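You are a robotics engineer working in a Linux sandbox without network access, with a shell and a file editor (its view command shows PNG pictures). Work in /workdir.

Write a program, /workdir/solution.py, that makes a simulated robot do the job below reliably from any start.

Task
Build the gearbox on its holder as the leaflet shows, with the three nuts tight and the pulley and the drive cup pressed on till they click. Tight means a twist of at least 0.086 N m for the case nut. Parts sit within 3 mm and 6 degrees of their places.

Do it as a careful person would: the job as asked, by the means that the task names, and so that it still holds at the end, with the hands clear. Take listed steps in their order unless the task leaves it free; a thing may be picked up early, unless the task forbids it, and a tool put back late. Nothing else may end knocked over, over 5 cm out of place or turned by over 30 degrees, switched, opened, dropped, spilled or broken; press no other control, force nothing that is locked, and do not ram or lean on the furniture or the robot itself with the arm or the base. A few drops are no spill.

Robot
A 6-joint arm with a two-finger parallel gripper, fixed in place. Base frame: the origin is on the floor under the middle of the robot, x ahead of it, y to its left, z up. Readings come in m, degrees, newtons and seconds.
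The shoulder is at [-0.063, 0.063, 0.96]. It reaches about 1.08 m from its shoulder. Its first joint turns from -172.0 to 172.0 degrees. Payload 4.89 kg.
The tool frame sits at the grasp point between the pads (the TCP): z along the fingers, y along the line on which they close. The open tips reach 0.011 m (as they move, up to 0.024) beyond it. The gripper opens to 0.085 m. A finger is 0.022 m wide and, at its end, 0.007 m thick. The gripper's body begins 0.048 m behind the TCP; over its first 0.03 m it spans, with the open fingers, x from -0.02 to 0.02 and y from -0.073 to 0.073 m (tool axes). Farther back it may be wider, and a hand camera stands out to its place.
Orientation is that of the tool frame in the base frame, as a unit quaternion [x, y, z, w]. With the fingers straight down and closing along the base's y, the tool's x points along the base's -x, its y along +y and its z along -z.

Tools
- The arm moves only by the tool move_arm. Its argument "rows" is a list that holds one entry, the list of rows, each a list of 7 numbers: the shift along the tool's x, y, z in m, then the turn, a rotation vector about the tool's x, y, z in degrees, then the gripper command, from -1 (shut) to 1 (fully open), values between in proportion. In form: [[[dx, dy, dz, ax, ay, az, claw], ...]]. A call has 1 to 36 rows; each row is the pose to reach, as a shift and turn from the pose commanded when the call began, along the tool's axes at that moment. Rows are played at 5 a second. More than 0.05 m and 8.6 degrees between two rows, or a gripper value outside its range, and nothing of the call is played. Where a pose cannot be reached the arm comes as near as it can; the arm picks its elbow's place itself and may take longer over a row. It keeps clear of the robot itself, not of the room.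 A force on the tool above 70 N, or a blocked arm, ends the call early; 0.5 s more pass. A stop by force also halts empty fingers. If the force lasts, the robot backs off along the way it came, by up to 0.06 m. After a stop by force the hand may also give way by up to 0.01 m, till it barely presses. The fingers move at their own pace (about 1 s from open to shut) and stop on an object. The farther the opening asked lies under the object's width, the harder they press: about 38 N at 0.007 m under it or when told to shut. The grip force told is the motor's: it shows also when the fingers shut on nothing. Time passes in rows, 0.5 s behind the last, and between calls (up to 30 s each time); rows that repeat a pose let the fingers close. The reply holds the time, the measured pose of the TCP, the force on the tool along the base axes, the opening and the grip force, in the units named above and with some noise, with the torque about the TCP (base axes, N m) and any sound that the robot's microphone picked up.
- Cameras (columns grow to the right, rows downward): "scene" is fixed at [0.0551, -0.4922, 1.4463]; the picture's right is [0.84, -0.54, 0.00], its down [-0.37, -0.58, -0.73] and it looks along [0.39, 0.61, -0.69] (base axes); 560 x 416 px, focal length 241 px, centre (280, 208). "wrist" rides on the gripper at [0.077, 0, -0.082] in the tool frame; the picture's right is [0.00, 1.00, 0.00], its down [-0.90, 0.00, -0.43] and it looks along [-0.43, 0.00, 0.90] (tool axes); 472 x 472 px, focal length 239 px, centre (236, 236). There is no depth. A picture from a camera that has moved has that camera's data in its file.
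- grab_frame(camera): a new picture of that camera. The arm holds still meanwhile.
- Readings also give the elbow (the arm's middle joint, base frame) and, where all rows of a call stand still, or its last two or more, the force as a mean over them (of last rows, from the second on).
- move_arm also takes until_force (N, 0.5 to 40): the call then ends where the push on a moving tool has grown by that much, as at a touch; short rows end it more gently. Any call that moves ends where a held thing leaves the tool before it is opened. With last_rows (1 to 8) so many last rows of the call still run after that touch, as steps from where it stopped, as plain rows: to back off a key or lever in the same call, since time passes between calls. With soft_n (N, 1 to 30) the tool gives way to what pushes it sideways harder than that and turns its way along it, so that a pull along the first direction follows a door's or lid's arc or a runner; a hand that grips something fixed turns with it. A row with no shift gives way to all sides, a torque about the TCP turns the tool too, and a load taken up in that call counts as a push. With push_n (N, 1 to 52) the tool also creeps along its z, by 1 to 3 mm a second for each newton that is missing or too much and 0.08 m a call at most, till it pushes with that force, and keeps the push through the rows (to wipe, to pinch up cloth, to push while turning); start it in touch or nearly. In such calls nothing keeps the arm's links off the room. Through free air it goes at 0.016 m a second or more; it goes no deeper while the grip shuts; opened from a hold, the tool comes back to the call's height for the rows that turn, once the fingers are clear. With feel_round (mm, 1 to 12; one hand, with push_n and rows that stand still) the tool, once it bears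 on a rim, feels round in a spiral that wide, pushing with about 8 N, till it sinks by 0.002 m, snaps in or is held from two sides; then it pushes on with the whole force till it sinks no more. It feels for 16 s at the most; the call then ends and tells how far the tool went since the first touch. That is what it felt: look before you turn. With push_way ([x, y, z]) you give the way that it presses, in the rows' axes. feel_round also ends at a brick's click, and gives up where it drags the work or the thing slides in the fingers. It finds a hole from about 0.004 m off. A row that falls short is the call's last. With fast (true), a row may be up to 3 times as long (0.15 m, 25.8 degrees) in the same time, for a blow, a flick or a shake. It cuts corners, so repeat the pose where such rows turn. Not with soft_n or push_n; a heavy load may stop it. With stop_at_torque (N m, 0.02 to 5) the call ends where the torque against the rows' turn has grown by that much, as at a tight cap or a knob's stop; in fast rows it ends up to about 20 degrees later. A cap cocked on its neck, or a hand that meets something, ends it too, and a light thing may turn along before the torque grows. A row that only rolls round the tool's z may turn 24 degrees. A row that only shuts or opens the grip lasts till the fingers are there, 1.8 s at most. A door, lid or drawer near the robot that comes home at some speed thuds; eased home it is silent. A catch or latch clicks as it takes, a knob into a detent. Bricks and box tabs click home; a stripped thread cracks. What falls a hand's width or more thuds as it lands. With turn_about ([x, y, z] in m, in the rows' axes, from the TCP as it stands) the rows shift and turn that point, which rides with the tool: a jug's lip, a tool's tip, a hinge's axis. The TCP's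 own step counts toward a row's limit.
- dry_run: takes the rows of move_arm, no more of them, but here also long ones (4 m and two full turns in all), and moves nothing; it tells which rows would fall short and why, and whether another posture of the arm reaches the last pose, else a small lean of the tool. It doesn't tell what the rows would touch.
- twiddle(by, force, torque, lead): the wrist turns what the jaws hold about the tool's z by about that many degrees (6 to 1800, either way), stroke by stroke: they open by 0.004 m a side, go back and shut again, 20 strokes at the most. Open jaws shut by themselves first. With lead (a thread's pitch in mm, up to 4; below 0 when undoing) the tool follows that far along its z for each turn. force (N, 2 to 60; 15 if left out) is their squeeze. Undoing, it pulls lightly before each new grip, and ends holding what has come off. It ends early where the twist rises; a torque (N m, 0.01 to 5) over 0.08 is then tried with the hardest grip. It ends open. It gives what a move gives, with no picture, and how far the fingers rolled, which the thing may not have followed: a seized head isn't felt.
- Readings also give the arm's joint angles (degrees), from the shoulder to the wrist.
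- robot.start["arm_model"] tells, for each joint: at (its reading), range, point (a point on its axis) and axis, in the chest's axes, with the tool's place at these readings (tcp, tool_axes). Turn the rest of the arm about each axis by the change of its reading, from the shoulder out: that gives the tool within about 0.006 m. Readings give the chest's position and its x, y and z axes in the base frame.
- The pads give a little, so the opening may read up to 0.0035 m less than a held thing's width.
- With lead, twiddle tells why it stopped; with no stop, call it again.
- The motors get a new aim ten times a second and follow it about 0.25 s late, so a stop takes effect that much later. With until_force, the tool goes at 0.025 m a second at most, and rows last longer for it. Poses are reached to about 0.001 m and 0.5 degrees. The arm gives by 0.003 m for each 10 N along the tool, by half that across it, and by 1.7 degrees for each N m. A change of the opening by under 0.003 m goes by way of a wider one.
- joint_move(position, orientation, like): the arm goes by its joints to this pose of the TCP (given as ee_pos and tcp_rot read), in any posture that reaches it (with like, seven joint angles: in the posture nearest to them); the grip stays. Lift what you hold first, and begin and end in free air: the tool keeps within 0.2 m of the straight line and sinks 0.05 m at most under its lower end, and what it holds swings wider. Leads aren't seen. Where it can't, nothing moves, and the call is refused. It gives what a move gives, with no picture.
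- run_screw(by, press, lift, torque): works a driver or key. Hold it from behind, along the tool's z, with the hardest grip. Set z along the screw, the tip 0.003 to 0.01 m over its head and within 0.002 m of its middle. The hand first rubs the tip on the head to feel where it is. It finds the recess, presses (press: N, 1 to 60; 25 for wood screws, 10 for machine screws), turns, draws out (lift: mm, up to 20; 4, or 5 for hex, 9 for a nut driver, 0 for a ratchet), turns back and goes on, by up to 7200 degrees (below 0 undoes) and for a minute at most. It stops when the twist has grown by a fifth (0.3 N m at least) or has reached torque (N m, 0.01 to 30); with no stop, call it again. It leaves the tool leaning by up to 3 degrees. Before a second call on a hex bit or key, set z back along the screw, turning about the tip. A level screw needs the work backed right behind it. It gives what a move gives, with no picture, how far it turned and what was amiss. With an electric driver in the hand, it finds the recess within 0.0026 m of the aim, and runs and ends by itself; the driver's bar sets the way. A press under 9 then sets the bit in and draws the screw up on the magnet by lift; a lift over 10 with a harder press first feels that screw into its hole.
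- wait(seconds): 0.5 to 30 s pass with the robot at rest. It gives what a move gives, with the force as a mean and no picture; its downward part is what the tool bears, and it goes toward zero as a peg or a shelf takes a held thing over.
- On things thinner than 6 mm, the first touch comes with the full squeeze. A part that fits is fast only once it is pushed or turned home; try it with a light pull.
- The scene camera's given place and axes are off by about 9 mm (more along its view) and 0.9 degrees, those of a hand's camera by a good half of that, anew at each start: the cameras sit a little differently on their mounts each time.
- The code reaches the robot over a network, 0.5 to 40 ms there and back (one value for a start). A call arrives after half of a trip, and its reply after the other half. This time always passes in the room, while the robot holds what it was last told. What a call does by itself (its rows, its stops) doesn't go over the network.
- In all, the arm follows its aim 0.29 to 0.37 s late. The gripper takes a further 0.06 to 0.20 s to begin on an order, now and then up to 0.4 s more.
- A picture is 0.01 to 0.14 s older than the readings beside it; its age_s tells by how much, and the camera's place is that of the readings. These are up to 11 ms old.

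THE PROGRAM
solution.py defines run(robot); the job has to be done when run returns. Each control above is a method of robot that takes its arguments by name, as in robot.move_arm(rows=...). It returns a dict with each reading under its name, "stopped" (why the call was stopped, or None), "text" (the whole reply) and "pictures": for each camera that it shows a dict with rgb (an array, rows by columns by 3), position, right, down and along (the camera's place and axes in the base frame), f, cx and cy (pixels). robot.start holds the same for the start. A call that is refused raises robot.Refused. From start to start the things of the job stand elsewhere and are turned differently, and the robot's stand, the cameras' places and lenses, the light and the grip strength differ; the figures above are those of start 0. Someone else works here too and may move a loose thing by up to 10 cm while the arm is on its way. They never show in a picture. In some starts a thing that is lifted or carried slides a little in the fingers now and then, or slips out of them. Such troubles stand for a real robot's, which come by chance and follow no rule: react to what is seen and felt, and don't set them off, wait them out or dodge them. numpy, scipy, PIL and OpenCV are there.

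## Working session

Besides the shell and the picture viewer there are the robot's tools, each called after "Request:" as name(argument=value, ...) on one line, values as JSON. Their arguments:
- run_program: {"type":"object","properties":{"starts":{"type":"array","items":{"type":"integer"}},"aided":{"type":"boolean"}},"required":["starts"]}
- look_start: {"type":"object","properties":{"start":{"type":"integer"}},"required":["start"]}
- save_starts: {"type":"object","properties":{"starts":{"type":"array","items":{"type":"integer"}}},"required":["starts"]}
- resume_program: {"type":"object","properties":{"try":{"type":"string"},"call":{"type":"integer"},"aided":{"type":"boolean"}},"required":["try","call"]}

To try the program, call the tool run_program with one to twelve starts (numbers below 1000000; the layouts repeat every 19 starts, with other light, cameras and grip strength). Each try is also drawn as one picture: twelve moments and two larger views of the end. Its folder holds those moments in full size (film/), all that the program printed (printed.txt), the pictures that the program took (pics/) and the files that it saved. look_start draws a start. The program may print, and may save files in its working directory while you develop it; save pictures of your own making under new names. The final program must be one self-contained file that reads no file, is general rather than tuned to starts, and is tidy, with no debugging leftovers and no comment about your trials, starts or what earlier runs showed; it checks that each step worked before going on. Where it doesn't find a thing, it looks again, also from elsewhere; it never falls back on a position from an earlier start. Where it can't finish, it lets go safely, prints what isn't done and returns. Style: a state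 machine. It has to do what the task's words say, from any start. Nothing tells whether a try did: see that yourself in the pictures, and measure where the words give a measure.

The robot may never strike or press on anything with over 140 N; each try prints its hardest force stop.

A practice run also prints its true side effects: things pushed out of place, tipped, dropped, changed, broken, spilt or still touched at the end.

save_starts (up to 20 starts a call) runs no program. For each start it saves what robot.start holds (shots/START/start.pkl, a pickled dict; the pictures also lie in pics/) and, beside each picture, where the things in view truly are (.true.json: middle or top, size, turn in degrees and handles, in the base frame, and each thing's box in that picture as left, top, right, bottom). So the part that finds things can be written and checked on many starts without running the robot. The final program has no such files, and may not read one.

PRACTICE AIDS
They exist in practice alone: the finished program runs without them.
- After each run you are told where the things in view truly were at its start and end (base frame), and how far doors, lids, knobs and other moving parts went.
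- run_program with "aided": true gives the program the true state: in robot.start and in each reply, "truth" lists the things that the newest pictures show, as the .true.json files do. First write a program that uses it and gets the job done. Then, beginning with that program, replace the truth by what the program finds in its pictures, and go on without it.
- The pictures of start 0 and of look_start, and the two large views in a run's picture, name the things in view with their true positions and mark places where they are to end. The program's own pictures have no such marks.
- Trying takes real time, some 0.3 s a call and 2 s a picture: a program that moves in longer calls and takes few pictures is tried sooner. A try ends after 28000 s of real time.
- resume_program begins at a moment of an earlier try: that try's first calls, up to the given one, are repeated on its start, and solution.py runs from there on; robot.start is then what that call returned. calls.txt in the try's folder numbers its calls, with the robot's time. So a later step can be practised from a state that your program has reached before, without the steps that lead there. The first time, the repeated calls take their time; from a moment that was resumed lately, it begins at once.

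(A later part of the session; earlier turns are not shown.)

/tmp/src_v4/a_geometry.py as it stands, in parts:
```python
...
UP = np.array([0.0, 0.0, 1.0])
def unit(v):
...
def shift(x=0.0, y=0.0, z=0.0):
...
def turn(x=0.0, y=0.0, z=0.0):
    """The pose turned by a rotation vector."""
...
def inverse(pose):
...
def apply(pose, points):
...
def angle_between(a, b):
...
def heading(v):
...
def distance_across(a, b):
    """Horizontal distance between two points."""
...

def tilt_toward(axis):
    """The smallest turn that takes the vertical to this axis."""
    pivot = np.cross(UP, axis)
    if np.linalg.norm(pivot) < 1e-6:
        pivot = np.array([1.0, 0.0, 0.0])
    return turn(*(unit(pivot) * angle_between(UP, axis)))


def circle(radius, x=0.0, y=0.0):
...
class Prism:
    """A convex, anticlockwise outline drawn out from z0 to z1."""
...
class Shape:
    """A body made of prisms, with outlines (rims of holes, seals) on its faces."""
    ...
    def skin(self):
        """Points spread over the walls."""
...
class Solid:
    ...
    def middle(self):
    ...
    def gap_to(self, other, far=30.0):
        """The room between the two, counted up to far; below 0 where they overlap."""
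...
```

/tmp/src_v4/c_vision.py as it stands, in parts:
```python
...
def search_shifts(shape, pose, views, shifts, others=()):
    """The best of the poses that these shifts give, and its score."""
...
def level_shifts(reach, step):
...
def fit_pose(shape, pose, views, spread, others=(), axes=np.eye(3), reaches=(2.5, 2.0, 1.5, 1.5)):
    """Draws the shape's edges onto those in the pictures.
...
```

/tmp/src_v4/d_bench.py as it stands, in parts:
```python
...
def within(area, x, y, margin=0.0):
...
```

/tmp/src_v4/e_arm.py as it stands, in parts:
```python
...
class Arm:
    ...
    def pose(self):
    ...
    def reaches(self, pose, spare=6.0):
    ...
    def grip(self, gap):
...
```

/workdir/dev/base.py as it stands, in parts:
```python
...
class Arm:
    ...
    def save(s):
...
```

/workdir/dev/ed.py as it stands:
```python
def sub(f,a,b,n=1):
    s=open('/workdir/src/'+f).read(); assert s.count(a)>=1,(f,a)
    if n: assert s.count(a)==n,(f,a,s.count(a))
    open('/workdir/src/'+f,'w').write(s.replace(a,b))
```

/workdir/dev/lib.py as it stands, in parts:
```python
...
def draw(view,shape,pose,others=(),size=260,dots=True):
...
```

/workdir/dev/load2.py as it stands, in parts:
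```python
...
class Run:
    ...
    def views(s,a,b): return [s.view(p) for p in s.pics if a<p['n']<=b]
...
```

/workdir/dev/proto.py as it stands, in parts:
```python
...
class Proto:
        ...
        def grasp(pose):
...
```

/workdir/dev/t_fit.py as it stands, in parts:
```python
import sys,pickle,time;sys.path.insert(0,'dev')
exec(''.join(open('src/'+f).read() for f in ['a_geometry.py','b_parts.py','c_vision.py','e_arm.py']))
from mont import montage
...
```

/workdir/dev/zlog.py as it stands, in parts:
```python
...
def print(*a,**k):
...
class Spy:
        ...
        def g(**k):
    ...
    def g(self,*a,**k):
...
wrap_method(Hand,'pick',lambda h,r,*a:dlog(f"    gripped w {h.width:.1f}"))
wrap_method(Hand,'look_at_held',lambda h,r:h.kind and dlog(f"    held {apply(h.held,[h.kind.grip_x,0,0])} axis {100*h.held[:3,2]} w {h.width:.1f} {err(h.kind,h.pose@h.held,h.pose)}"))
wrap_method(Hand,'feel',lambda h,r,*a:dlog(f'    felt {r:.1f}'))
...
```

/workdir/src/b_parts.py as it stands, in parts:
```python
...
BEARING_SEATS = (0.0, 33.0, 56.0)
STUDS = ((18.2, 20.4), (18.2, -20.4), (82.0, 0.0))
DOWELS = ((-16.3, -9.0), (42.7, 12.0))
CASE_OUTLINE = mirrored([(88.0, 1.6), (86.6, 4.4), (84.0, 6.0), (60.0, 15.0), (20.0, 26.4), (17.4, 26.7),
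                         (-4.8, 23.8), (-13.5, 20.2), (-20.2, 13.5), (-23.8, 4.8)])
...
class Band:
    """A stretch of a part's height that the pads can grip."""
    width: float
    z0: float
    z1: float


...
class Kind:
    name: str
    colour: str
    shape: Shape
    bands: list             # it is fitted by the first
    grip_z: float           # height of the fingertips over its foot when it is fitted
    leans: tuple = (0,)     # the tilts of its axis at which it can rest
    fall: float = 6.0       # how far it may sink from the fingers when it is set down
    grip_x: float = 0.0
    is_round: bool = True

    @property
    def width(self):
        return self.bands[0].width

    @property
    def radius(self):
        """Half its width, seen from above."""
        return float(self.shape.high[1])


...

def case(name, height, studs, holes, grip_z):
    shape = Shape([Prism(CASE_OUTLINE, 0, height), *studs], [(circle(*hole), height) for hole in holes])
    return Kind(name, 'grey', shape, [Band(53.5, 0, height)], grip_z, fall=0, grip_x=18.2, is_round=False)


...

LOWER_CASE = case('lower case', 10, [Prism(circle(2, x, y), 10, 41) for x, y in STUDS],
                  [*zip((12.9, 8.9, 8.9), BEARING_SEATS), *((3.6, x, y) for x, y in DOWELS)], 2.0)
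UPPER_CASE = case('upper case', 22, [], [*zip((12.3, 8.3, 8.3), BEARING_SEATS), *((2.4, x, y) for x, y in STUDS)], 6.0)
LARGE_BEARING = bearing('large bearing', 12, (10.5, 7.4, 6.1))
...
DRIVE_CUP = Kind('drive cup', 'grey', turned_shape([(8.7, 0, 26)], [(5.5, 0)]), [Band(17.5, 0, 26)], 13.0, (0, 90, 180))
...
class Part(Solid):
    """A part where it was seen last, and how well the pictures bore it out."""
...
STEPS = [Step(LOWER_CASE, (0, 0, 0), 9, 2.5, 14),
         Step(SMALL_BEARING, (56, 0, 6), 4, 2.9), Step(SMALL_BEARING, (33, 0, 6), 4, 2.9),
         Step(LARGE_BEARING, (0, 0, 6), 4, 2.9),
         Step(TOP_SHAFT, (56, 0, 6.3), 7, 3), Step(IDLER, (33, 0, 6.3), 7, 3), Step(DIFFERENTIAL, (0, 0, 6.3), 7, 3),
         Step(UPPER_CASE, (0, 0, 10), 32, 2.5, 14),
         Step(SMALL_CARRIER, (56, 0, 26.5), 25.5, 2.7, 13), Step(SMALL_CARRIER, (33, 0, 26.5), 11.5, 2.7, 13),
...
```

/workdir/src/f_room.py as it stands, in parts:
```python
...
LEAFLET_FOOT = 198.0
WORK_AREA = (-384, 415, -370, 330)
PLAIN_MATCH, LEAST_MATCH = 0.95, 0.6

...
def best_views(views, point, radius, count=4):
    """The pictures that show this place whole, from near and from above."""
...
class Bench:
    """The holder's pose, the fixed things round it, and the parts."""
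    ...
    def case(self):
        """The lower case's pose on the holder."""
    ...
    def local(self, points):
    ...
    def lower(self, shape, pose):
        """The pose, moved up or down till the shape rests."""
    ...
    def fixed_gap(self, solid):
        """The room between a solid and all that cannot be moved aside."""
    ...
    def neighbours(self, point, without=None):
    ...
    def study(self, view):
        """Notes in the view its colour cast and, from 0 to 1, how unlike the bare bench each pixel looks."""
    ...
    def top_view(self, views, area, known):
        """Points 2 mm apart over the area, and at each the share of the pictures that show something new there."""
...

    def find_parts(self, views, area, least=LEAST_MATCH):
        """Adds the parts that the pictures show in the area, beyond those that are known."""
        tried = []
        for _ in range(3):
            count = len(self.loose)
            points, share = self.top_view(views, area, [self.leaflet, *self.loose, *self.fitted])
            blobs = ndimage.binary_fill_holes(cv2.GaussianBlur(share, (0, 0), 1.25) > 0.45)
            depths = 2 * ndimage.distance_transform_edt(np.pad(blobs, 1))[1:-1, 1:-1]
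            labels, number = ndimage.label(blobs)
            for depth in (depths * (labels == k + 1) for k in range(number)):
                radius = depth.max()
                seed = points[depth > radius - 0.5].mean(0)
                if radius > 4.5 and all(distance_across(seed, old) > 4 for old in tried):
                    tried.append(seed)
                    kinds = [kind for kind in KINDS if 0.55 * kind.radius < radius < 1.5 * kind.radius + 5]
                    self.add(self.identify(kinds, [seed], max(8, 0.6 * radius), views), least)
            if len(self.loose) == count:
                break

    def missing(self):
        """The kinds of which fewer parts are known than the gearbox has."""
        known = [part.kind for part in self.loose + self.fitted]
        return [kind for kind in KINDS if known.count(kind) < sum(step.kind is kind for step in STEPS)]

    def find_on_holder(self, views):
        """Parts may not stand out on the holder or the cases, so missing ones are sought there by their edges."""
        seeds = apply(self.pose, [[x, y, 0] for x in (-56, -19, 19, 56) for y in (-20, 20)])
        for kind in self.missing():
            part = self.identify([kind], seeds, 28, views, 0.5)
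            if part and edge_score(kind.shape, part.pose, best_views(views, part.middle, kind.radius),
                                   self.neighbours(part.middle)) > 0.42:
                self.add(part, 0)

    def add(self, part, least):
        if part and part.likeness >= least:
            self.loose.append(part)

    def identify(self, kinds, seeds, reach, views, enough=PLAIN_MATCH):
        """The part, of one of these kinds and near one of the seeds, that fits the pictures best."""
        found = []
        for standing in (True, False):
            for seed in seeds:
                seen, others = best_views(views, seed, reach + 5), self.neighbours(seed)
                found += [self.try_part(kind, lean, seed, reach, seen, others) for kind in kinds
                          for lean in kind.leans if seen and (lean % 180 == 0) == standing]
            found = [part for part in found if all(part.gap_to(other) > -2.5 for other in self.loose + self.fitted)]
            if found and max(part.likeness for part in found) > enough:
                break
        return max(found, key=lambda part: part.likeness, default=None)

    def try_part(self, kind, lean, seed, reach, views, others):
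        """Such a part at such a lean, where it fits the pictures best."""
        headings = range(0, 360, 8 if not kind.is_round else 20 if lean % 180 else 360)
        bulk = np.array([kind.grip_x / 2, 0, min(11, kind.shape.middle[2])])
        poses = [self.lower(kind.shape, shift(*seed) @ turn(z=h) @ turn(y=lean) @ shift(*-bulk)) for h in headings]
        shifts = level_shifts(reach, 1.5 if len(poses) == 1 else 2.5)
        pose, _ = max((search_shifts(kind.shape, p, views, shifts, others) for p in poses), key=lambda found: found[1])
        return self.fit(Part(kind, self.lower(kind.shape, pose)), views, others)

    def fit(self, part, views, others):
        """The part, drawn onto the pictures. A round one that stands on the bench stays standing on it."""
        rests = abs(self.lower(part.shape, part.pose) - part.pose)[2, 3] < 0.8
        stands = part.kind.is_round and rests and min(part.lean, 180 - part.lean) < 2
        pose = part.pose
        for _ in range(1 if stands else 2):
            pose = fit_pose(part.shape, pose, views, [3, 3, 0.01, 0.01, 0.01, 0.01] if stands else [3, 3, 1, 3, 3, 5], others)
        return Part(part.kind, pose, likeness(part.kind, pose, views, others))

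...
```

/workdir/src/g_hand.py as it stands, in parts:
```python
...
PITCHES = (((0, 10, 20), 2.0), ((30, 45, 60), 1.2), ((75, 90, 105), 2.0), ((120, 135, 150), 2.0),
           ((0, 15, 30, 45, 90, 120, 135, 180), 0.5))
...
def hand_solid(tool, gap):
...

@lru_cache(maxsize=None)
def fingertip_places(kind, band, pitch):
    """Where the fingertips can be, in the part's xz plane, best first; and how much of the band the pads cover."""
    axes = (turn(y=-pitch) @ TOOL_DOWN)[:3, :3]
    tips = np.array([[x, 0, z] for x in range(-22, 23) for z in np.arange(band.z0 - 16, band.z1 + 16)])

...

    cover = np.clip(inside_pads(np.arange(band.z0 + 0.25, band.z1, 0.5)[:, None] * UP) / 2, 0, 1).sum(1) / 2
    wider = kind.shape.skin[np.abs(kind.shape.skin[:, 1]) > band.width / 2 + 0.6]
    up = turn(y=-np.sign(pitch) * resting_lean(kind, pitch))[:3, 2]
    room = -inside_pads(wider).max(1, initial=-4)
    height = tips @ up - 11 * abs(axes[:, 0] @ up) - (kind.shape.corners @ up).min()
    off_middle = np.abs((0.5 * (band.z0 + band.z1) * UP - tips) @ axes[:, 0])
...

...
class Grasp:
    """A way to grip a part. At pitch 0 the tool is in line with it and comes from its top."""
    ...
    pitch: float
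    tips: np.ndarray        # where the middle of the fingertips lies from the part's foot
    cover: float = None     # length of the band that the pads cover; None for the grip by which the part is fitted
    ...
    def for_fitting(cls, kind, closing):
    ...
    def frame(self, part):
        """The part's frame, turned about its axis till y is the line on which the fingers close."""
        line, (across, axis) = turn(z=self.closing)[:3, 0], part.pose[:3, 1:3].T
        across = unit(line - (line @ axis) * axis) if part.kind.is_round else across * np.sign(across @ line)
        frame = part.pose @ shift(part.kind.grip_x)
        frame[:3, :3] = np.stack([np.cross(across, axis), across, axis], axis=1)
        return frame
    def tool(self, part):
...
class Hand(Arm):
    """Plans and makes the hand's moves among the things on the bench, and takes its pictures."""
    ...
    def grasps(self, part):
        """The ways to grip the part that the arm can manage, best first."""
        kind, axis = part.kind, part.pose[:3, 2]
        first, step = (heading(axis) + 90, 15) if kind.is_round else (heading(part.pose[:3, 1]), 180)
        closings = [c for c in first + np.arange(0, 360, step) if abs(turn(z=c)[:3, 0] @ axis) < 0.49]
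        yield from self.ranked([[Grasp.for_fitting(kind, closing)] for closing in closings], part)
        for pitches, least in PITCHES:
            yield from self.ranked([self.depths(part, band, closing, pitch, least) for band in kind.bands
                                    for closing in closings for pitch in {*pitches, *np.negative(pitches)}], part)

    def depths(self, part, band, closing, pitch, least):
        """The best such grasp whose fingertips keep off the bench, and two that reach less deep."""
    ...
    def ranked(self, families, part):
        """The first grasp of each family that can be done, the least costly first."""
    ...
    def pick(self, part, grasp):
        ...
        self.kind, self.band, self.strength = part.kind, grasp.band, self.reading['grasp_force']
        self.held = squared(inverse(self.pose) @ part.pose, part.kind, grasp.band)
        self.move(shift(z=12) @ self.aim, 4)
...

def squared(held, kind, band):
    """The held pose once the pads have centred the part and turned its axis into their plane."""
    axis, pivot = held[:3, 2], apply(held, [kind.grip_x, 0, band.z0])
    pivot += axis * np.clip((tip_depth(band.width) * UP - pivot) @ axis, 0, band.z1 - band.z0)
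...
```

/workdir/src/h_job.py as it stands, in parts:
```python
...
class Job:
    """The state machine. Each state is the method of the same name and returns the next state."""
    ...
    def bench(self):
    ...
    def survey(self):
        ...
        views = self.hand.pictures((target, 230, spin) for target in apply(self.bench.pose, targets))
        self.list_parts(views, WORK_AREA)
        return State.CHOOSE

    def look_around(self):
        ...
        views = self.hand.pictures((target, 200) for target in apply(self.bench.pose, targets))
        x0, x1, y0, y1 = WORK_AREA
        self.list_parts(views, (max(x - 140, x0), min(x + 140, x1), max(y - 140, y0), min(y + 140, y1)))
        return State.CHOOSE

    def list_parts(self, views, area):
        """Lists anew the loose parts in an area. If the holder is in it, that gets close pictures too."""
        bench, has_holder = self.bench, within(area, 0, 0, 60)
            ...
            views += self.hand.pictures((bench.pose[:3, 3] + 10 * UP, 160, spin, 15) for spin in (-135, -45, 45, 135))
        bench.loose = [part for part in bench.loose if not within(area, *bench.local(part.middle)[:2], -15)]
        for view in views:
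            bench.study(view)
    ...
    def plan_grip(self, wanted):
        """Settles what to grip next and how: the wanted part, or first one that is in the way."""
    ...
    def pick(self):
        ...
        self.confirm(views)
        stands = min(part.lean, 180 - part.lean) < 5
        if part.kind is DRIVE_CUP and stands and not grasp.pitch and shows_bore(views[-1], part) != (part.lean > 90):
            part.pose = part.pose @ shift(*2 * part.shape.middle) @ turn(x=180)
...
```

```bash
cd /workdir; cp -r src /tmp/src_v5; cat > /tmp/e4.py <<'E'
exec(open('/workdir/dev/ed.py').read())
sub('b_parts.py','''    """A stretch of a part's height that the pads can grip."""
    width: float
    z0: float
    z1: float
''','''    """A stretch of a part's height that the pads can grip, round an upright line at x, y."""
    width: float
    z0: float
    z1: float
    x: float = 0.0
    y: float = 0.0
    turned: float = 0.0     # of the line on which the fingers close, from the part's y

    @property
    def frame(self):
        return shift(self.x, self.y) @ turn(z=self.turned)
''')
sub('b_parts.py','''    grip_x: float = 0.0
    is_round: bool = True
''','''    is_round: bool = True
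    toppled: tuple = ()     # other ways in which it may come to lie

    @property
    def attitudes(self):
        return [*(turn(y=lean) for lean in self.leans), *self.toppled]
''')
sub('b_parts.py','''def case(name, height, studs, holes, grip_z):
    shape = Shape([Prism(CASE_OUTLINE, 0, height), *studs], [(circle(*hole), height) for hole in holes])
    return Kind(name, 'grey', shape, [Band(53.5, 0, height)], grip_z, fall=0, grip_x=18.2, is_round=False)
''','''def case(name, height, holes, grip_z, studs=(), stud_bands=(), toppled=()):
    shape = Shape([Prism(CASE_OUTLINE, 0, height), *studs], [(circle(*hole), height) for hole in holes])
    return Kind(name, 'grey', shape, [Band(53.5, 0, height, 18.2), *stud_bands], grip_z, (0,), 0, False, toppled)
''')
sub('b_parts.py','''LOWER_CASE = case('lower case', 10, [Prism(circle(2, x, y), 10, 41) for x, y in STUDS],
                  [*zip((12.9, 8.9, 8.9), BEARING_SEATS), *((3.6, x, y) for x, y in DOWELS)], 2.0)
UPPER_CASE = case('upper case', 22, [], [''','''LOWER_CASE = case('lower case', 10, [*zip((12.9, 8.9, 8.9), BEARING_SEATS), *((3.6, x, y) for x, y in DOWELS)], 2.0,
                  studs=[Prism(circle(2, x, y), 10, 41) for x, y in STUDS],
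                  stud_bands=[Band(44.8, 10, 41, 18.2), *(Band(4, 10, 41, x, y, 90) for x, y in STUDS[:2])],
                  toppled=[turn(x=side * roll) @ turn(z=side * -17.7) for side in (-1, 1) for roll in (99, 113)])
UPPER_CASE = case('upper case', 22, [''')
sub('f_room.py','''                found += [self.try_part(kind, lean, seed, reach, seen, others) for kind in kinds
                          for lean in kind.leans if seen and (lean % 180 == 0) == standing]''','''                found += [self.try_part(kind, attitude, seed, reach, seen, others) for kind in kinds
                          for attitude in kind.attitudes if seen and is_standing(attitude) == standing]''')
sub('f_room.py','''    def try_part(self, kind, lean, seed, reach, views, others):
        """Such a part at such a lean, where it fits the pictures best."""
        headings = range(0, 360, 8 if not kind.is_round else 20 if lean % 180 else 360)
        bulk = np.array([kind.grip_x / 2, 0, min(11, kind.shape.middle[2])])
        poses = [self.lower(kind.shape, shift(*seed) @ turn(z=h) @ turn(y=lean) @ shift(*-bulk)) for h in headings]''','''    def try_part(self, kind, attitude, seed, reach, views, others):
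        """Such a part in such an attitude, at the place and heading that fit the pictures best."""
        headings = range(0, 360, 8 if not kind.is_round else 360 if is_standing(attitude) else 20)
        bulk = np.array([kind.bands[0].x / 2, 0, min(11, kind.shape.middle[2])])
        poses = [self.lower(kind.shape, shift(*seed) @ turn(z=h) @ attitude @ shift(*-bulk)) for h in headings]''')
sub('f_room.py','''stands = part.kind.is_round and rests and min(part.lean, 180 - part.lean) < 2''','''stands = part.kind.is_round and rests and is_standing(part.pose)''')
sub('h_job.py','''        stands = min(part.lean, 180 - part.lean) < 5
        if part.kind is DRIVE_CUP and stands and''','''        stands = is_standing(part.pose, 5)
        if part.kind is DRIVE_CUP and stands and''')
sub('a_geometry.py','''def tilt_toward(axis):''','''def is_standing(pose, within=2.0):
    """Whether the pose's z points straight up or straight down."""
    return bool(abs(pose[2, 2]) > np.cos(np.radians(within)))


def tilt_toward(axis):''')
sub('g_hand.py','''    wider = kind.shape.skin[np.abs(kind.shape.skin[:, 1]) > band.width / 2 + 0.6]
''','''    skin = apply(inverse(band.frame), kind.shape.skin)
    wider = skin[np.abs(skin[:, 1]) > band.width / 2 + 0.6]
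''')
sub('g_hand.py','''- (kind.shape.corners @ up).min()''','''- (skin @ up).min()''')
sub('g_hand.py','''        """The part's frame, turned about its axis till y is the line on which the fingers close."""
        line, (across, axis) = turn(z=self.closing)[:3, 0], part.pose[:3, 1:3].T
        across = unit(line - (line @ axis) * axis) if part.kind.is_round else across * np.sign(across @ line)
        frame = part.pose @ shift(part.kind.grip_x)
''','''        """The band's frame, turned about its axis till y is the line on which the fingers close."""
        frame = part.pose @ self.band.frame
        line, (across, axis) = turn(z=self.closing)[:3, 0], frame[:3, 1:3].T
        across = unit(line - (line @ axis) * axis) if part.kind.is_round else across * np.copysign(1, across @ line)
''')
sub('g_hand.py','''        kind, axis = part.kind, part.pose[:3, 2]
        first, step = (heading(axis) + 90, 15) if kind.is_round else (heading(part.pose[:3, 1]), 180)
        closings = [c for c in first + np.arange(0, 360, step) if abs(turn(z=c)[:3, 0] @ axis) < 0.49]
        yield from self.ranked([[Grasp.for_fitting(kind, closing)] for closing in closings], part)
        for pitches, least in PITCHES:
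            yield from self.ranked([self.depths(part, band, closing, pitch, least) for band in kind.bands
                                    for closing in closings for pitch in {*pitches, *np.negative(pitches)}], part)
''','''        kind = part.kind
        yield from self.ranked([[Grasp.for_fitting(kind, closing)] for closing in closings(part, kind.bands[0])], part)
        for pitches, least in PITCHES:
            yield from self.ranked([self.depths(part, band, closing, pitch, least)
                                    for band in kind.bands for closing in closings(part, band)
                                    for pitch in {*pitches, *np.negative(pitches)}], part)
''')
sub('g_hand.py','''@lru_cache(maxsize=None)
def fingertip_places''','''def closings(part, band):
    """Headings of the lines on which the fingers can close on the band."""
    _, across, axis = (part.pose @ band.frame)[:3, :3].T
    first, step = (heading(axis) + 90, 15) if part.kind.is_round else (heading(across), 180)
    return [closing for closing in first + np.arange(0, 360, step) if abs(turn(z=closing)[:3, 0] @ axis) < 0.49]


@lru_cache(maxsize=None)
def fingertip_places''')
sub('g_hand.py','''in the part's xz plane, best''','''in the band's xz plane, best''')
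sub('g_hand.py','''lies from the part's foot''','''lies in the band's frame''')
sub('g_hand.py','''squared(inverse(self.pose) @ part.pose, part.kind, grasp.band)''','''squared(inverse(self.pose) @ part.pose, grasp.band)''')
sub('g_hand.py','''def squared(held, kind, band):''','''def squared(held, band):''')
sub('g_hand.py','''apply(held, [kind.grip_x, 0, band.z0])''','''apply(held, [band.x, band.y, band.z0])''')
E
python /tmp/e4.py; sed -i 's/h.kind.grip_x/h.band.x/' dev/zlog.py; grep -n grip_x src/* dev/*.py | head
cat > /tmp/a10.py <<'E'
exec(open('/workdir/dev/load2.py').read())
_id=Bench.identify
def idf(s,kinds,seeds,reach,views,enough=PLAIN_MATCH):
    t0=time.time(); r=_id(s,kinds,seeds,reach,views,enough)
    if len(seeds)>1 or distance_across(seeds[0],c)<70: print('   ',len(seeds),s.local(seeds[0]),round(reach),len(kinds),LOWER_CASE in kinds,r and (r.kind.name,s.local(r.middle).round(),round(r.lean),round(r.likeness,2)),f'{time.time()-t0:.0f}s')
    return r
Bench.identify=idf
ims=[]
for s in (152,159,165):
    R=Run(f'024_start{s}'); L=[(a,c) for a,c in zip(R.snaps,R.snaps[1:]) if a['state']=='LOOK_AROUND'][-1]
    b=R.bench(L[1]['n']); V=R.views(L[0]['n'],L[1]['n'])
    t=[t for p in R.pics if L[0]['n']<p['n']<=L[1]['n'] for t in p['truth'] if t['name']=='lower gear case'][-1]
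    c=np.multiply(t['centre'],1000); print(s,b.local(c),t['tilt'])
    area=(-140,140,-140,140); b.loose=[p for p in b.loose if not within(area,*b.local(p.middle)[:2],-15)]
    for v in V: b.study(v)
    ims.append((255*b.top_view(V,area,[b.leaflet])[1][::-1]).astype(np.uint8))
    b.find_parts(V,area); b.find_on_holder(V); print([k.name for k in b.missing()],len(b.loose))
Image.fromarray(np.hstack(ims)).resize((1260,420)).save('/tmp/a10.png')
E
python /tmp/a10.py
```

```text
dev/proto.py:22:            g=apply(pose,[kind.grip_x,0,kind.grip_z+tip])
152 [-97.02  46.3   17.22] 99
    1 [-106.62   38.15   -4.  ] 16 3 True ('lower case', array([-122.,   21.,   14.]), 98, np.float64(0.59)) 13s
    8 [-56. -20.   0.] 28 1 True ('lower case', array([-102.,   31.,   19.]), 98, np.float64(0.39)) 154s
    8 [-56. -20.   0.] 28 1 False ('case nut', array([81., 25.,  8.]), 93, np.float64(0.16)) 13s
['lower case', 'case nut'] 14
159 [-44.17  58.42  16.26] 115
    1 [-46.67  60.67  -4.  ] 20 3 True ('lower case', array([-44.,  59.,  16.]), 114, np.float64(1.03)) 14s
    1 [-34. 101.  -4.] 12 7 True ('differential gear', array([-34.,  99.,  15.]), 0, np.float64(0.91)) 12s
[] 16
165 [ 37.87 -68.86  15.86] 99
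    1 [ 27.14 -71.43  -4.  ] 12 8 True ('lower case', array([ 41., -66.,  19.]), 99, np.float64(0.59)) 13s
    8 [-56. -20.   0.] 28 1 True ('lower case', array([ 16., -38.,  18.]), 100, np.float64(0.4)) 152s
['lower case'] 16
```

View /tmp/a10.png

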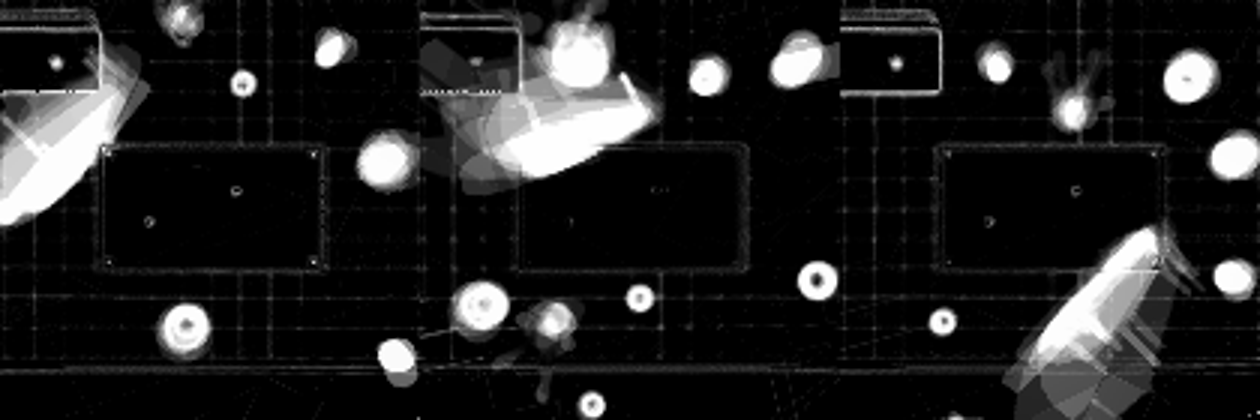

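```bash
cd /workdir; cat > /tmp/a11.py <<'E'
exec(open('/workdir/dev/load2.py').read())
ims=[]
for s,seed in ((152,[-106.6,38.2,-4]),(165,[27.1,-71.4,-4]),(159,[-46.7,60.7,-4])):
    R=Run(f'024_start{s}'); L=[(a,c) for a,c in zip(R.snaps,R.snaps[1:]) if a['state']=='LOOK_AROUND'][-1]
    b=R.bench(L[1]['n']); V=R.views(L[0]['n'],L[1]['n'])
    t=[t for p in R.pics if L[0]['n']<p['n']<=L[1]['n'] for t in p['truth'] if t['name']=='lower gear case'][-1]
    c=np.multiply(t['centre'],1000); print(s,b.local(c),t['tilt'])
    for v in V: b.study(v)
    seed=apply(b.pose,seed); kind=LOWER_CASE; views=best_views(V,seed,25); others=b.neighbours(seed)
    best=None
    for at in kind.toppled:
        bulk=np.array([9,0,11.]); t0=time.time()
        poses=[b.lower(kind.shape, shift(*seed) @ turn(z=h) @ at @ shift(*-bulk)) for h in range(0,360,8)]
        res=sorted((search_shifts(kind.shape,p,views,level_shifts(22,2.5),others) for p in poses),key=lambda f:-f[1])[:3]
        t1=time.time(); o=[]
        for p,sc in res:
            p=b.lower(kind.shape,p); a=b.fit(Part(kind,p),views,others)
            q=fit_pose(kind.shape,p,views,[6,6,4,8,8,8],others,reaches=(10,8,6,4)); r=b.fit(Part(kind,q),views,others)
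            o.append(f'{sc:.2f}: {a.likeness:.2f} e{np.linalg.norm(a.middle-c):.0f} / {r.likeness:.2f} e{np.linalg.norm(r.middle-c):.0f}')
            if best is None or r.likeness>best.likeness: best=r
        print('  ',' | '.join(o),f'{t1-t0:.1f} {time.time()-t1:.1f}')
    ims+=[draw(v,kind.shape,best.pose,size=250) for v in views[:2]]
Image.fromarray(np.hstack(ims)).save('/tmp/a11.png')
E
python /tmp/a11.py
```

```text
152 [-97.02  46.3   17.22] 99
   0.26: 0.58 e9 / 1.09 e1 | 0.21: 0.46 e9 / 0.62 e9 | 0.19: 0.51 e9 / 0.92 e1 2.2 1.7
   0.24: 0.54 e9 / 0.56 e7 | 0.19: 0.39 e12 / 0.41 e8 | 0.18: 0.46 e13 / 0.54 e6 2.2 1.5
   0.27: 0.59 e36 / 0.60 e34 | 0.22: 0.50 e35 / 0.57 e30 | 0.21: 0.55 e23 / 0.59 e23 2.1 1.7
   0.20: 0.52 e25 / 0.53 e25 | 0.20: 0.53 e26 / 0.55 e26 | 0.18: 0.41 e44 / 0.45 e42 2.5 1.5
165 [ 37.87 -68.86  15.86] 99
   0.24: 0.58 e20 / 0.58 e21 | 0.20: 0.47 e37 / 0.56 e36 | 0.16: 0.35 e15 / 0.37 e17 2.3 1.7
   0.20: 0.23 e53 / 0.25 e54 | 0.17: 0.18 e50 / 0.25 e54 | 0.16: 0.42 e19 / 0.41 e19 2.5 1.6
   0.23: 0.62 e7 / 1.03 e1 | 0.22: 0.54 e10 / 0.60 e9 | 0.16: 0.35 e10 / 0.39 e7 2.2 1.7
   0.21: 0.45 e8 / 0.44 e6 | 0.16: 0.40 e9 / 0.60 e4 | 0.15: 0.38 e7 / 0.45 e4 2.3 1.5
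159 [-44.17  58.42  16.26] 115
   0.21: 0.64 e5 / 1.03 e1 | 0.20: 0.36 e33 / 0.35 e35 | 0.20: 0.39 e8 / 1.03 e1 2.1 1.6
   0.37: 1.03 e1 / 1.03 e1 | 0.26: 0.70 e3 / 1.03 e1 | 0.20: 0.45 e6 / 0.78 e6 2.3 1.6
   0.20: 0.40 e13 / 0.41 e14 | 0.17: 0.12 e3 / 0.09 e5 | 0.16: 0.36 e13 / 0.41 e14 2.1 2.0
   0.24: 0.56 e28 / 0.56 e28 | 0.22: 0.46 e16 / 0.50 e16 | 0.21: 0.47 e27 / 0.54 e29 2.4 1.6
```

View /tmp/a11.png

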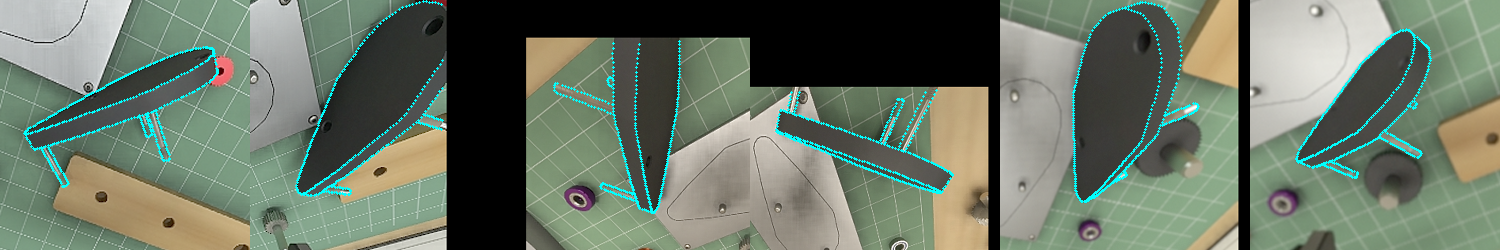

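```bash
cd /workdir; cat > /tmp/e5.py <<'E'
exec(open('/workdir/dev/ed.py').read())
sub('b_parts.py','''toppled=[turn(x=side * roll) @ turn(z=side * -17.7) for side in (-1, 1) for roll in (99, 113)])''','''toppled=[turn(x=side * 102) @ turn(z=side * -17.7) for side in (-1, 1)])''')
sub('f_room.py','''        return self.fit(Part(kind, self.lower(kind.shape, pose)), views, others)
''','''        poses = [self.lower(kind.shape, pose)]
        if not kind.is_round:
            poses.append(fit_pose(kind.shape, poses[0], views, [6, 6, 4, 8, 8, 8], others, reaches=(10, 8, 6, 4)))
        return max((self.fit(Part(kind, pose), views, others) for pose in poses), key=lambda part: part.likeness)
''')
sub('f_room.py','''                    self.add(self.identify(kinds, [seed], max(8, 0.6 * radius), views), least)
''','''                    part = self.identify(kinds, [seed], max(8, 0.75 * radius), views)
                    if part and part.likeness > (LEAST_MATCH if part.kind.is_round else LEAST_CASE_MATCH):
                        self.loose.append(part)
''')
sub('f_room.py','def find_parts(self, views, area, least=LEAST_MATCH):','def find_parts(self, views, area):')
sub('f_room.py','''                self.add(part, 0)

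    def add(self, part, least):
        if part and part.likeness >= least:
            self.loose.append(part)
''','''                self.loose.append(part)
''')
sub('f_room.py','PLAIN_MATCH, LEAST_MATCH = 0.95, 0.6','PLAIN_MATCH, LEAST_MATCH, LEAST_CASE_MATCH = 0.95, 0.6, 0.75')
sub('f_room.py','WORK_AREA = (-384, 415, -370, 330)','WORK_AREA = (-384, 415, -394, 330)')
E
python /tmp/e5.py; cat dev/t_plan.py | head -20; cat > dev/t_stuck.py <<'E'
exec(open('/workdir/dev/load2.py').read())
class Fake:
    def __init__(s,R):
        st=dict(R.D['start']); p=R.pics[0]; st['pictures']={'wrist':dict(p['pic'],rgb=np.zeros((472,472,3),np.uint8))}; s.start=st; s.Refused=Exception
for a in sys.argv[1:]:
    name,_,n=a.partition(':'); R=Run(name); L=[(a,c) for a,c in zip(R.snaps,R.snaps[1:]) if a['state']=='LOOK_AROUND' and (not n or a['n']==int(n))][-1]
    job=Job(Fake(R)); b=job.hand.bench=R.bench(L[0]['n']); V=R.views(L[0]['n'],L[1]['n']); job.steps=[STEPS[i] for i in L[0]['steps']]; job.hand.aim=L[0]['aim']
    x,y,_=b.local(L[0]['plain']['spot']); area=(x-140,x+140,y-140,y+140); t0=time.time()
    job.hand.pictures=lambda w:[]
    job.list_parts(V,area); t1=time.time()
    W=[p for p in b.loose if p.kind is job.step.kind]
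    print(name,L[0]['n'],[(p.kind.name,b.local(p.middle).round(),round(p.lean),round(p.likeness,2)) for p in W],len(b.loose),[k.name for k in b.missing()],f'{t1-t0:.0f}s')
    if W:
        try:
            job.plan_grip(W[0]); g=job.grasp; print('   ',job.part.kind.name,g.band,g.pitch,g.tips,g.cover,f'lean {angle_between(g.tool(job.part)[:3,2],-UP):.0f}',job.aside,f'{time.time()-t1:.0f}s')
        except Trouble as e: print('   ',e)
E
(OMP_NUM_THREADS=1 python dev/t_stuck.py 024_start152 024_start159 024_start164 022_start113:123 > /tmp/s1.txt 2>&1 & OMP_NUM_THREADS=1 python dev/t_stuck.py 024_start165 024_start167 023_start128:109 024_start155 024_start169 > /tmp/s2.txt 2>&1; wait); cat /tmp/s1.txt /tmp/s2.txt
```

```text
exec(open('/workdir/dev/lib.py').read())
import os
def setup(d):
    D=pickle.load(open(d+'/log.pkl','rb'))
    h,L,lf=pickle.load(open(d+'/found.pkl','rb'))
    class R: start=D['start']
    job=Job(R); b=job.hand.bench=Bench(h); b.leaflet=leaflet_solid(h,*lf); K={k.name:k for k in KINDS}
    b.loose=[Part(K[n],p,l) for n,p,l in L]
    return job,b
def advance(job,b,out):
    """one grip; true if the part was fitted"""
    wanted=sorted((p for p in b.loose if p.kind is job.step.kind),key=lambda p:-p.likeness)[0]
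    job.plan_grip(wanted)
    p,g=job.part,job.grasp; b.loose.remove(p); held=squared(inverse(g.tool(p))@p.pose,p.kind,g.band)
    if job.aside:
        tool=next(t for t in (job.hand.resting_place(p.kind,g.band,held,l,p.middle) for l in p.kind.leans) if t is not None)
        q=Part(p.kind,tool@held,p.likeness); b.loose.append(q)
        out.append(f"aside {p.kind.name} {b.local(p.middle).round()} lean {p.lean:.0f} w{g.band.width} p{g.pitch} tips {g.tips[::2]} c{g.cover or 0:.1f} -> {b.local(q.middle).round()} lean {q.lean:.0f}")
        return False
    if g.play<14: out.append(f'{p.kind.name} play {g.play}')
024_start152 275 [] 14 ['lower case', 'case nut'] 146s
024_start159 286 [('lower case', array([-44.,  59.,  16.]), 114, np.float64(1.03))] 16 [] 46s
    there is no way to grip the lower case
024_start164 225 [('lower case', array([-65., -79.,  12.]), 1, np.float64(1.1))] 16 ['top shaft'] 43s
    lower case Band(width=4, z0=10, z1=41, x=18.2, y=20.4, turned=90) 0 [ 0  0 15] 25.0 lean 1 True 4s
022_start113 123 [('lower case', array([ 5.,  5., 24.]), 8, np.float64(0.91))] 16 [] 74s
    idler gear Band(width=26.4, z0=6.5, z1=16.5, x=0.0, y=0.0, turned=0.0) 105 [ 4.   0.  12.5] 10.0 lean 13 True 2s
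024_start165 396 [('lower case', array([ 39., -68.,  15.]), 99, np.float64(0.94))] 17 [] 27s
    lower case Band(width=4, z0=10, z1=41, x=18.2, y=20.4, turned=90) -60 [-2  0 27] 13.39333580064184 lean 39 True 1s
024_start167 249 [('lower case', array([ -4., -68.,  12.]), 1, np.float64(1.06))] 15 ['upper case'] 47s
    lower case Band(width=44.8, z0=10, z1=41, x=18.2, y=0.0, turned=0.0) 0 [ 0  0 28] 12.0 lean 1 True 2s
023_start128 109 [('small bearing', array([107., -39.,  -5.]), 0, np.float64(1.02)), ('small bearing', array([30.,  0., 13.]), 0, np.float64(0.64))] 15 [] 48s
    small bearing Band(width=16, z0=0, z1=6.7, x=0.0, y=0.0, turned=0.0) 0 [0.  0.  3.2] None lean 0 True 1s
024_start155 652 [] 8 ['upper case'] 63s
024_start169 748 [] 8 ['upper case'] 69s
```

```bash
cd /workdir; cat > /tmp/e6.py <<'E'
exec(open('/workdir/dev/ed.py').read())
sub('h_job.py','''        self.list_parts(views, WORK_AREA)
''','''        self.bench.loose = []
        self.list_parts(views, WORK_AREA)
''')
sub('h_job.py','''        x0, x1, y0, y1 = WORK_AREA
        self.list_parts(views, (max(x - 140, x0), min(x + 140, x1), max(y - 140, y0), min(y + 140, y1)))
''','''        area = x - 140, x + 140, y - 140, y + 140
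        self.bench.forget(area)
        self.list_parts(views, (*np.clip(area[:2], *WORK_AREA[:2]), *np.clip(area[2:], *WORK_AREA[2:])))
''')
sub('h_job.py','''        bench.loose = [part for part in bench.loose if not within(area, *bench.local(part.middle)[:2], -15)]
''','')
sub('h_job.py','"""Lists anew the loose parts in an area.','"""Lists the loose parts in an area.')
sub('f_room.py','''    def missing(self):''','''    def forget(self, area):
        """Takes the loose parts that lie well inside the area off the list."""
        self.loose = [part for part in self.loose if not within(area, *self.local(part.middle)[:2], -part.shape.radius - 8)]

    def missing(self):''')
E
python /tmp/e6.py; sed -i 's/    job.list_parts(V,area)/    b.forget(area); job.list_parts(V,area)/' dev/t_stuck.py
cat > /tmp/a12.py <<'E'
src=open('/workdir/dev/t_stuck.py').read().split('for a in sys.argv')
exec(src[0])
_tp=Bench.try_part
def tp(s,kind,at,seed,reach,views,others):
    r=_tp(s,kind,at,seed,reach,views,others)
    if not kind.is_round and reach!=28: print('      ',kind.name,s.local(seed),round(reach),len(views),s.local(r.middle).round(),round(r.lean),round(r.likeness,2),[round(r.gap_to(o),1) for o in s.loose if r.gap_to(o)<0])
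    return r
Bench.try_part=tp; Bench.find_on_holder=lambda s,v:None
_cs=Job.can_set_down
def cs(s,part,g):
    r=_cs(s,part,g); print('      can',part.kind.name,g.band.width,g.pitch,r); return r
Job.can_set_down=cs
_rate=Hand.rate
def rate(s,g,part):
    r=_rate(s,g,part)
    if part.kind is LOWER_CASE and g.band.y>0 and abs(g.pitch)<=60:
        tool=g.tool(part); h=hand_solid(tool,g.band.width+7); print('      rate',g.pitch,g.tips,r,f'lean {angle_between(tool[:3,2],-UP):.0f} fixed {s.bench.fixed_gap(h):.1f} own {h.gap_to(part):.1f}',[s.reaches(t) for t in(tool,tool@shift(z=-55),shift(z=70)@tool)],len(g.blockers))
    return r
Hand.rate=rate
exec('for a in sys.argv'+src[1])
E
python /tmp/a12.py 024_start152 024_start159 2>&1 | cut -c1-200 | head -50
```

```text
       lower case [-17.3 -80.   -4. ] 12 4 [ 10. -61.  12.] 8 0.25 []
       upper case [-17.3 -80.   -4. ] 12 4 [  9. -63.   8.] 5 0.24 []
       lower case [-108.3   36.    -4. ] 20 4 [-121.   15.   16.] 5 0.42 []
       upper case [-108.3   36.    -4. ] 20 4 [-100.   41.    2.] 30 0.44 []
       lower case [-108.3   36.    -4. ] 20 4 [-96.  44.  23.] 102 0.72 []
       lower case [-108.3   36.    -4. ] 20 4 [-113.   30.   12.] 99 0.59 []
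024_start152 275 [] 14 ['lower case', 'case nut'] 22s
       lower case [-101.3  -66.    -4. ] 12 4 [-68. -76.  12.] 1 0.29 [-4.7]
       upper case [-101.3  -66.    -4. ] 12 4 [-69. -76.  -3.] 6 0.29 [-10.9]
       lower case [-49.73  58.57  -4.  ] 24 4 [-42.  50.  20.] 13 0.51 []
       upper case [-49.73  58.57  -4.  ] 24 4 [-43.  55.   1.] 20 0.55 []
       lower case [-49.73  58.57  -4.  ] 24 4 [-44.  59.  16.] 114 1.03 []
       lower case [-49.73  58.57  -4.  ] 24 4 [-53.  52.  23.] 106 0.43 []
       lower case [-34.3 102.   -4. ] 16 4 [-70.  92.  22.] 14 0.28 []
       upper case [-34.3 102.   -4. ] 16 4 [-2. 95.  2.] 2 0.31 [-8.3, -8.6]
       lower case [-34.3 102.   -4. ] 16 4 [ -8. 104.  10.] 101 0.31 [-4.8, -4.9]
       lower case [-34.3 102.   -4. ] 16 4 [-59. 104.  20.] 106 0.27 []
024_start159 286 [('lower case', array([-44.,  59.,  16.]), 114, np.float64(1.03))] 16 [] 49s
      can lower case 4 105 False
      can lower case 4 120 False
      can lower case 4 135 False
      can lower case 4 150 False
      can lower case 4 120 False
      can lower case 4 135 False
    there is no way to grip the lower case
```

```bash
cd /workdir; python - <<'E'
exec(open('/workdir/dev/ed.py').read())
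sub('f_room.py','''            poses.append(fit_pose(kind.shape, poses[0], views, [6, 6, 4, 8, 8, 8], others, reaches=(10, 8, 6, 4)))
''','''            shifts = np.vstack([level_shifts(8, 2) + z * UP for z in range(-8, 9, 2)])
            pose, _ = search_shifts(kind.shape, poses[0], views, shifts, others)
            poses.append(fit_pose(kind.shape, pose, views, [6, 6, 4, 8, 8, 8], others, reaches=(10, 8, 6, 4)))
''')
E
sed -i 's/ and g.band.y>0 and/ and g.band.y and/; s/if not kind.is_round and reach!=28:/if not kind.is_round and r.likeness>.6:/' /tmp/a12.py; python /tmp/a12.py 024_start152 024_start159 024_start165 2>&1 | cut -c1-200 | head -50
```

```text
       lower case [-108.3   36.    -4. ] 20 4 [-95.  43.  24.] 97 0.72 []
024_start152 275 [] 14 ['lower case', 'case nut'] 26s
       lower case [-49.73  58.57  -4.  ] 24 4 [-44.  59.  16.] 114 1.03 []
024_start159 286 [('lower case', array([-44.,  59.,  16.]), 114, np.float64(1.03))] 16 [] 48s
      can lower case 4 105 False
      can lower case 4 120 False
      can lower case 4 135 False
      can lower case 4 150 False
      can lower case 4 120 False
      can lower case 4 135 False
    there is no way to grip the lower case
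024_start165 396 [] 16 ['lower case'] 28s
```

```bash
cd /workdir; cat > /tmp/a13.py <<'E'
exec(open('/workdir/dev/load2.py').read())
rng=np.random.default_rng(0); kind=LOWER_CASE
for s,seed0,side in ((152,[-107,37,-4],0),(165,[27.1,-71.4,-4],1),(159,[-48,60,-4],0)):
    R=Run(f'024_start{s}'); L=[(a,c) for a,c in zip(R.snaps,R.snaps[1:]) if a['state']=='LOOK_AROUND'][-1]
    b=R.bench(L[1]['n']); V=R.views(L[0]['n'],L[1]['n'])
    t=[t for p in R.pics if L[0]['n']<p['n']<=L[1]['n'] for t in p['truth'] if t['name']=='lower gear case'][-1]
    c=np.multiply(t['centre'],1000)
    for v in V: b.study(v)
    for trial in range(5):
        seed=apply(b.pose,np.add(seed0,[*rng.normal(0,2,2),0])); views=best_views(V,seed,25); others=b.neighbours(seed); at=kind.toppled[side]; h0=rng.uniform(0,8)
        bulk=np.array([9,0,11.])
        poses=[b.lower(kind.shape, shift(*seed) @ turn(z=h+h0) @ at @ shift(*-bulk)) for h in range(0,360,8)]
        res=sorted((search_shifts(kind.shape,p,views,level_shifts(18,2.5),others) for p in poses),key=lambda f:-f[1])[:4]
        o=[]
        for name,low,reaches in (('low',1,(10,8,6,4)),('raw',0,(10,8,6,4)),('long',1,(16,12,12,8,8,6,4)),('rawlong',0,(16,12,12,8,8,6,4))):
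            k=''
            for p,sc in res:
                if low: p=b.lower(kind.shape,p)
                r=b.fit(Part(kind,fit_pose(kind.shape,p,views,[6,6,4,8,8,8],others,reaches=reaches)),views,others)
                k+='#' if np.linalg.norm(r.middle-c)<2 and r.likeness>.75 else '!' if r.likeness>.75 else '.'
            o.append(name+' '+k)
        print(s,*o,flush=True)
E
python /tmp/a13.py
```

```text
152 low .#.. raw .#.. long ##.# rawlong ##.#
152 low ..#. raw .... long ###. rawlong ###.
152 low .#.. raw .#.. long .##. rawlong .##.
152 low !#.. raw !#.. long ###. rawlong ###.
152 low .#.. raw .#.. long ##.# rawlong ##.#
165 low .... raw .... long .#.. rawlong .#..
165 low #... raw #... long #... rawlong #...
165 low .... raw .... long .##. rawlong .##.
165 low !... raw !... long #... rawlong #...
165 low .#.. raw .#.. long .#.. rawlong .#..
159 low ##.# raw ##.# long #!.# rawlong #!.#
159 low ##.. raw ##.. long #!.. rawlong ##..
159 low ##.. raw ##.. long ##.. rawlong ##..
159 low ##.. raw ##.. long #!.. rawlong ##..
159 low #... raw #... long ##.. rawlong ##..
```

```bash
cd /workdir; wc -l src/*.py; ls dev; ls runs | tail -30; pgrep -af mem.log | head
```

```text
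  242 src/a_geometry.py
  161 src/b_parts.py
  210 src/c_vision.py
  129 src/d_bench.py
  136 src/e_arm.py
  251 src/f_room.py
  343 src/g_hand.py
  346 src/h_job.py
 1818 total
base.py
cal0.py
calls.py
collect.py
d0.npy
d1.npy
dims.py
drops.py
drops_case.py
ed.py
geo.py
lib.py
load2.py
main1.py
main2.py
main3.py
main4.py
mk.py
model0.py
mont.py
moved.py
proto.py
settle.py
show.sh
t_bench.py
t_bias.py
t_bias2.py
t_cal.py
t_fake.py
t_find.py
t_fit.py
t_held.py
t_layout.py
t_mem.py
t_plan.py
t_rim.py
t_stuck.py
t_survey.py
t_tumble.py
verify.py
zlog.py
022_start110
022_start111
022_start113
022_start96
022_start97
022_start98
023_start116
023_start117
023_start119
023_start123
023_start124
023_start125
023_start128
023_start129
023_start130
023_start132
023_start138
023_start151
024_start152
024_start153
024_start155
024_start156
024_start158
024_start159
024_start160
024_start162
024_start164
024_start165
024_start167
024_start169
```

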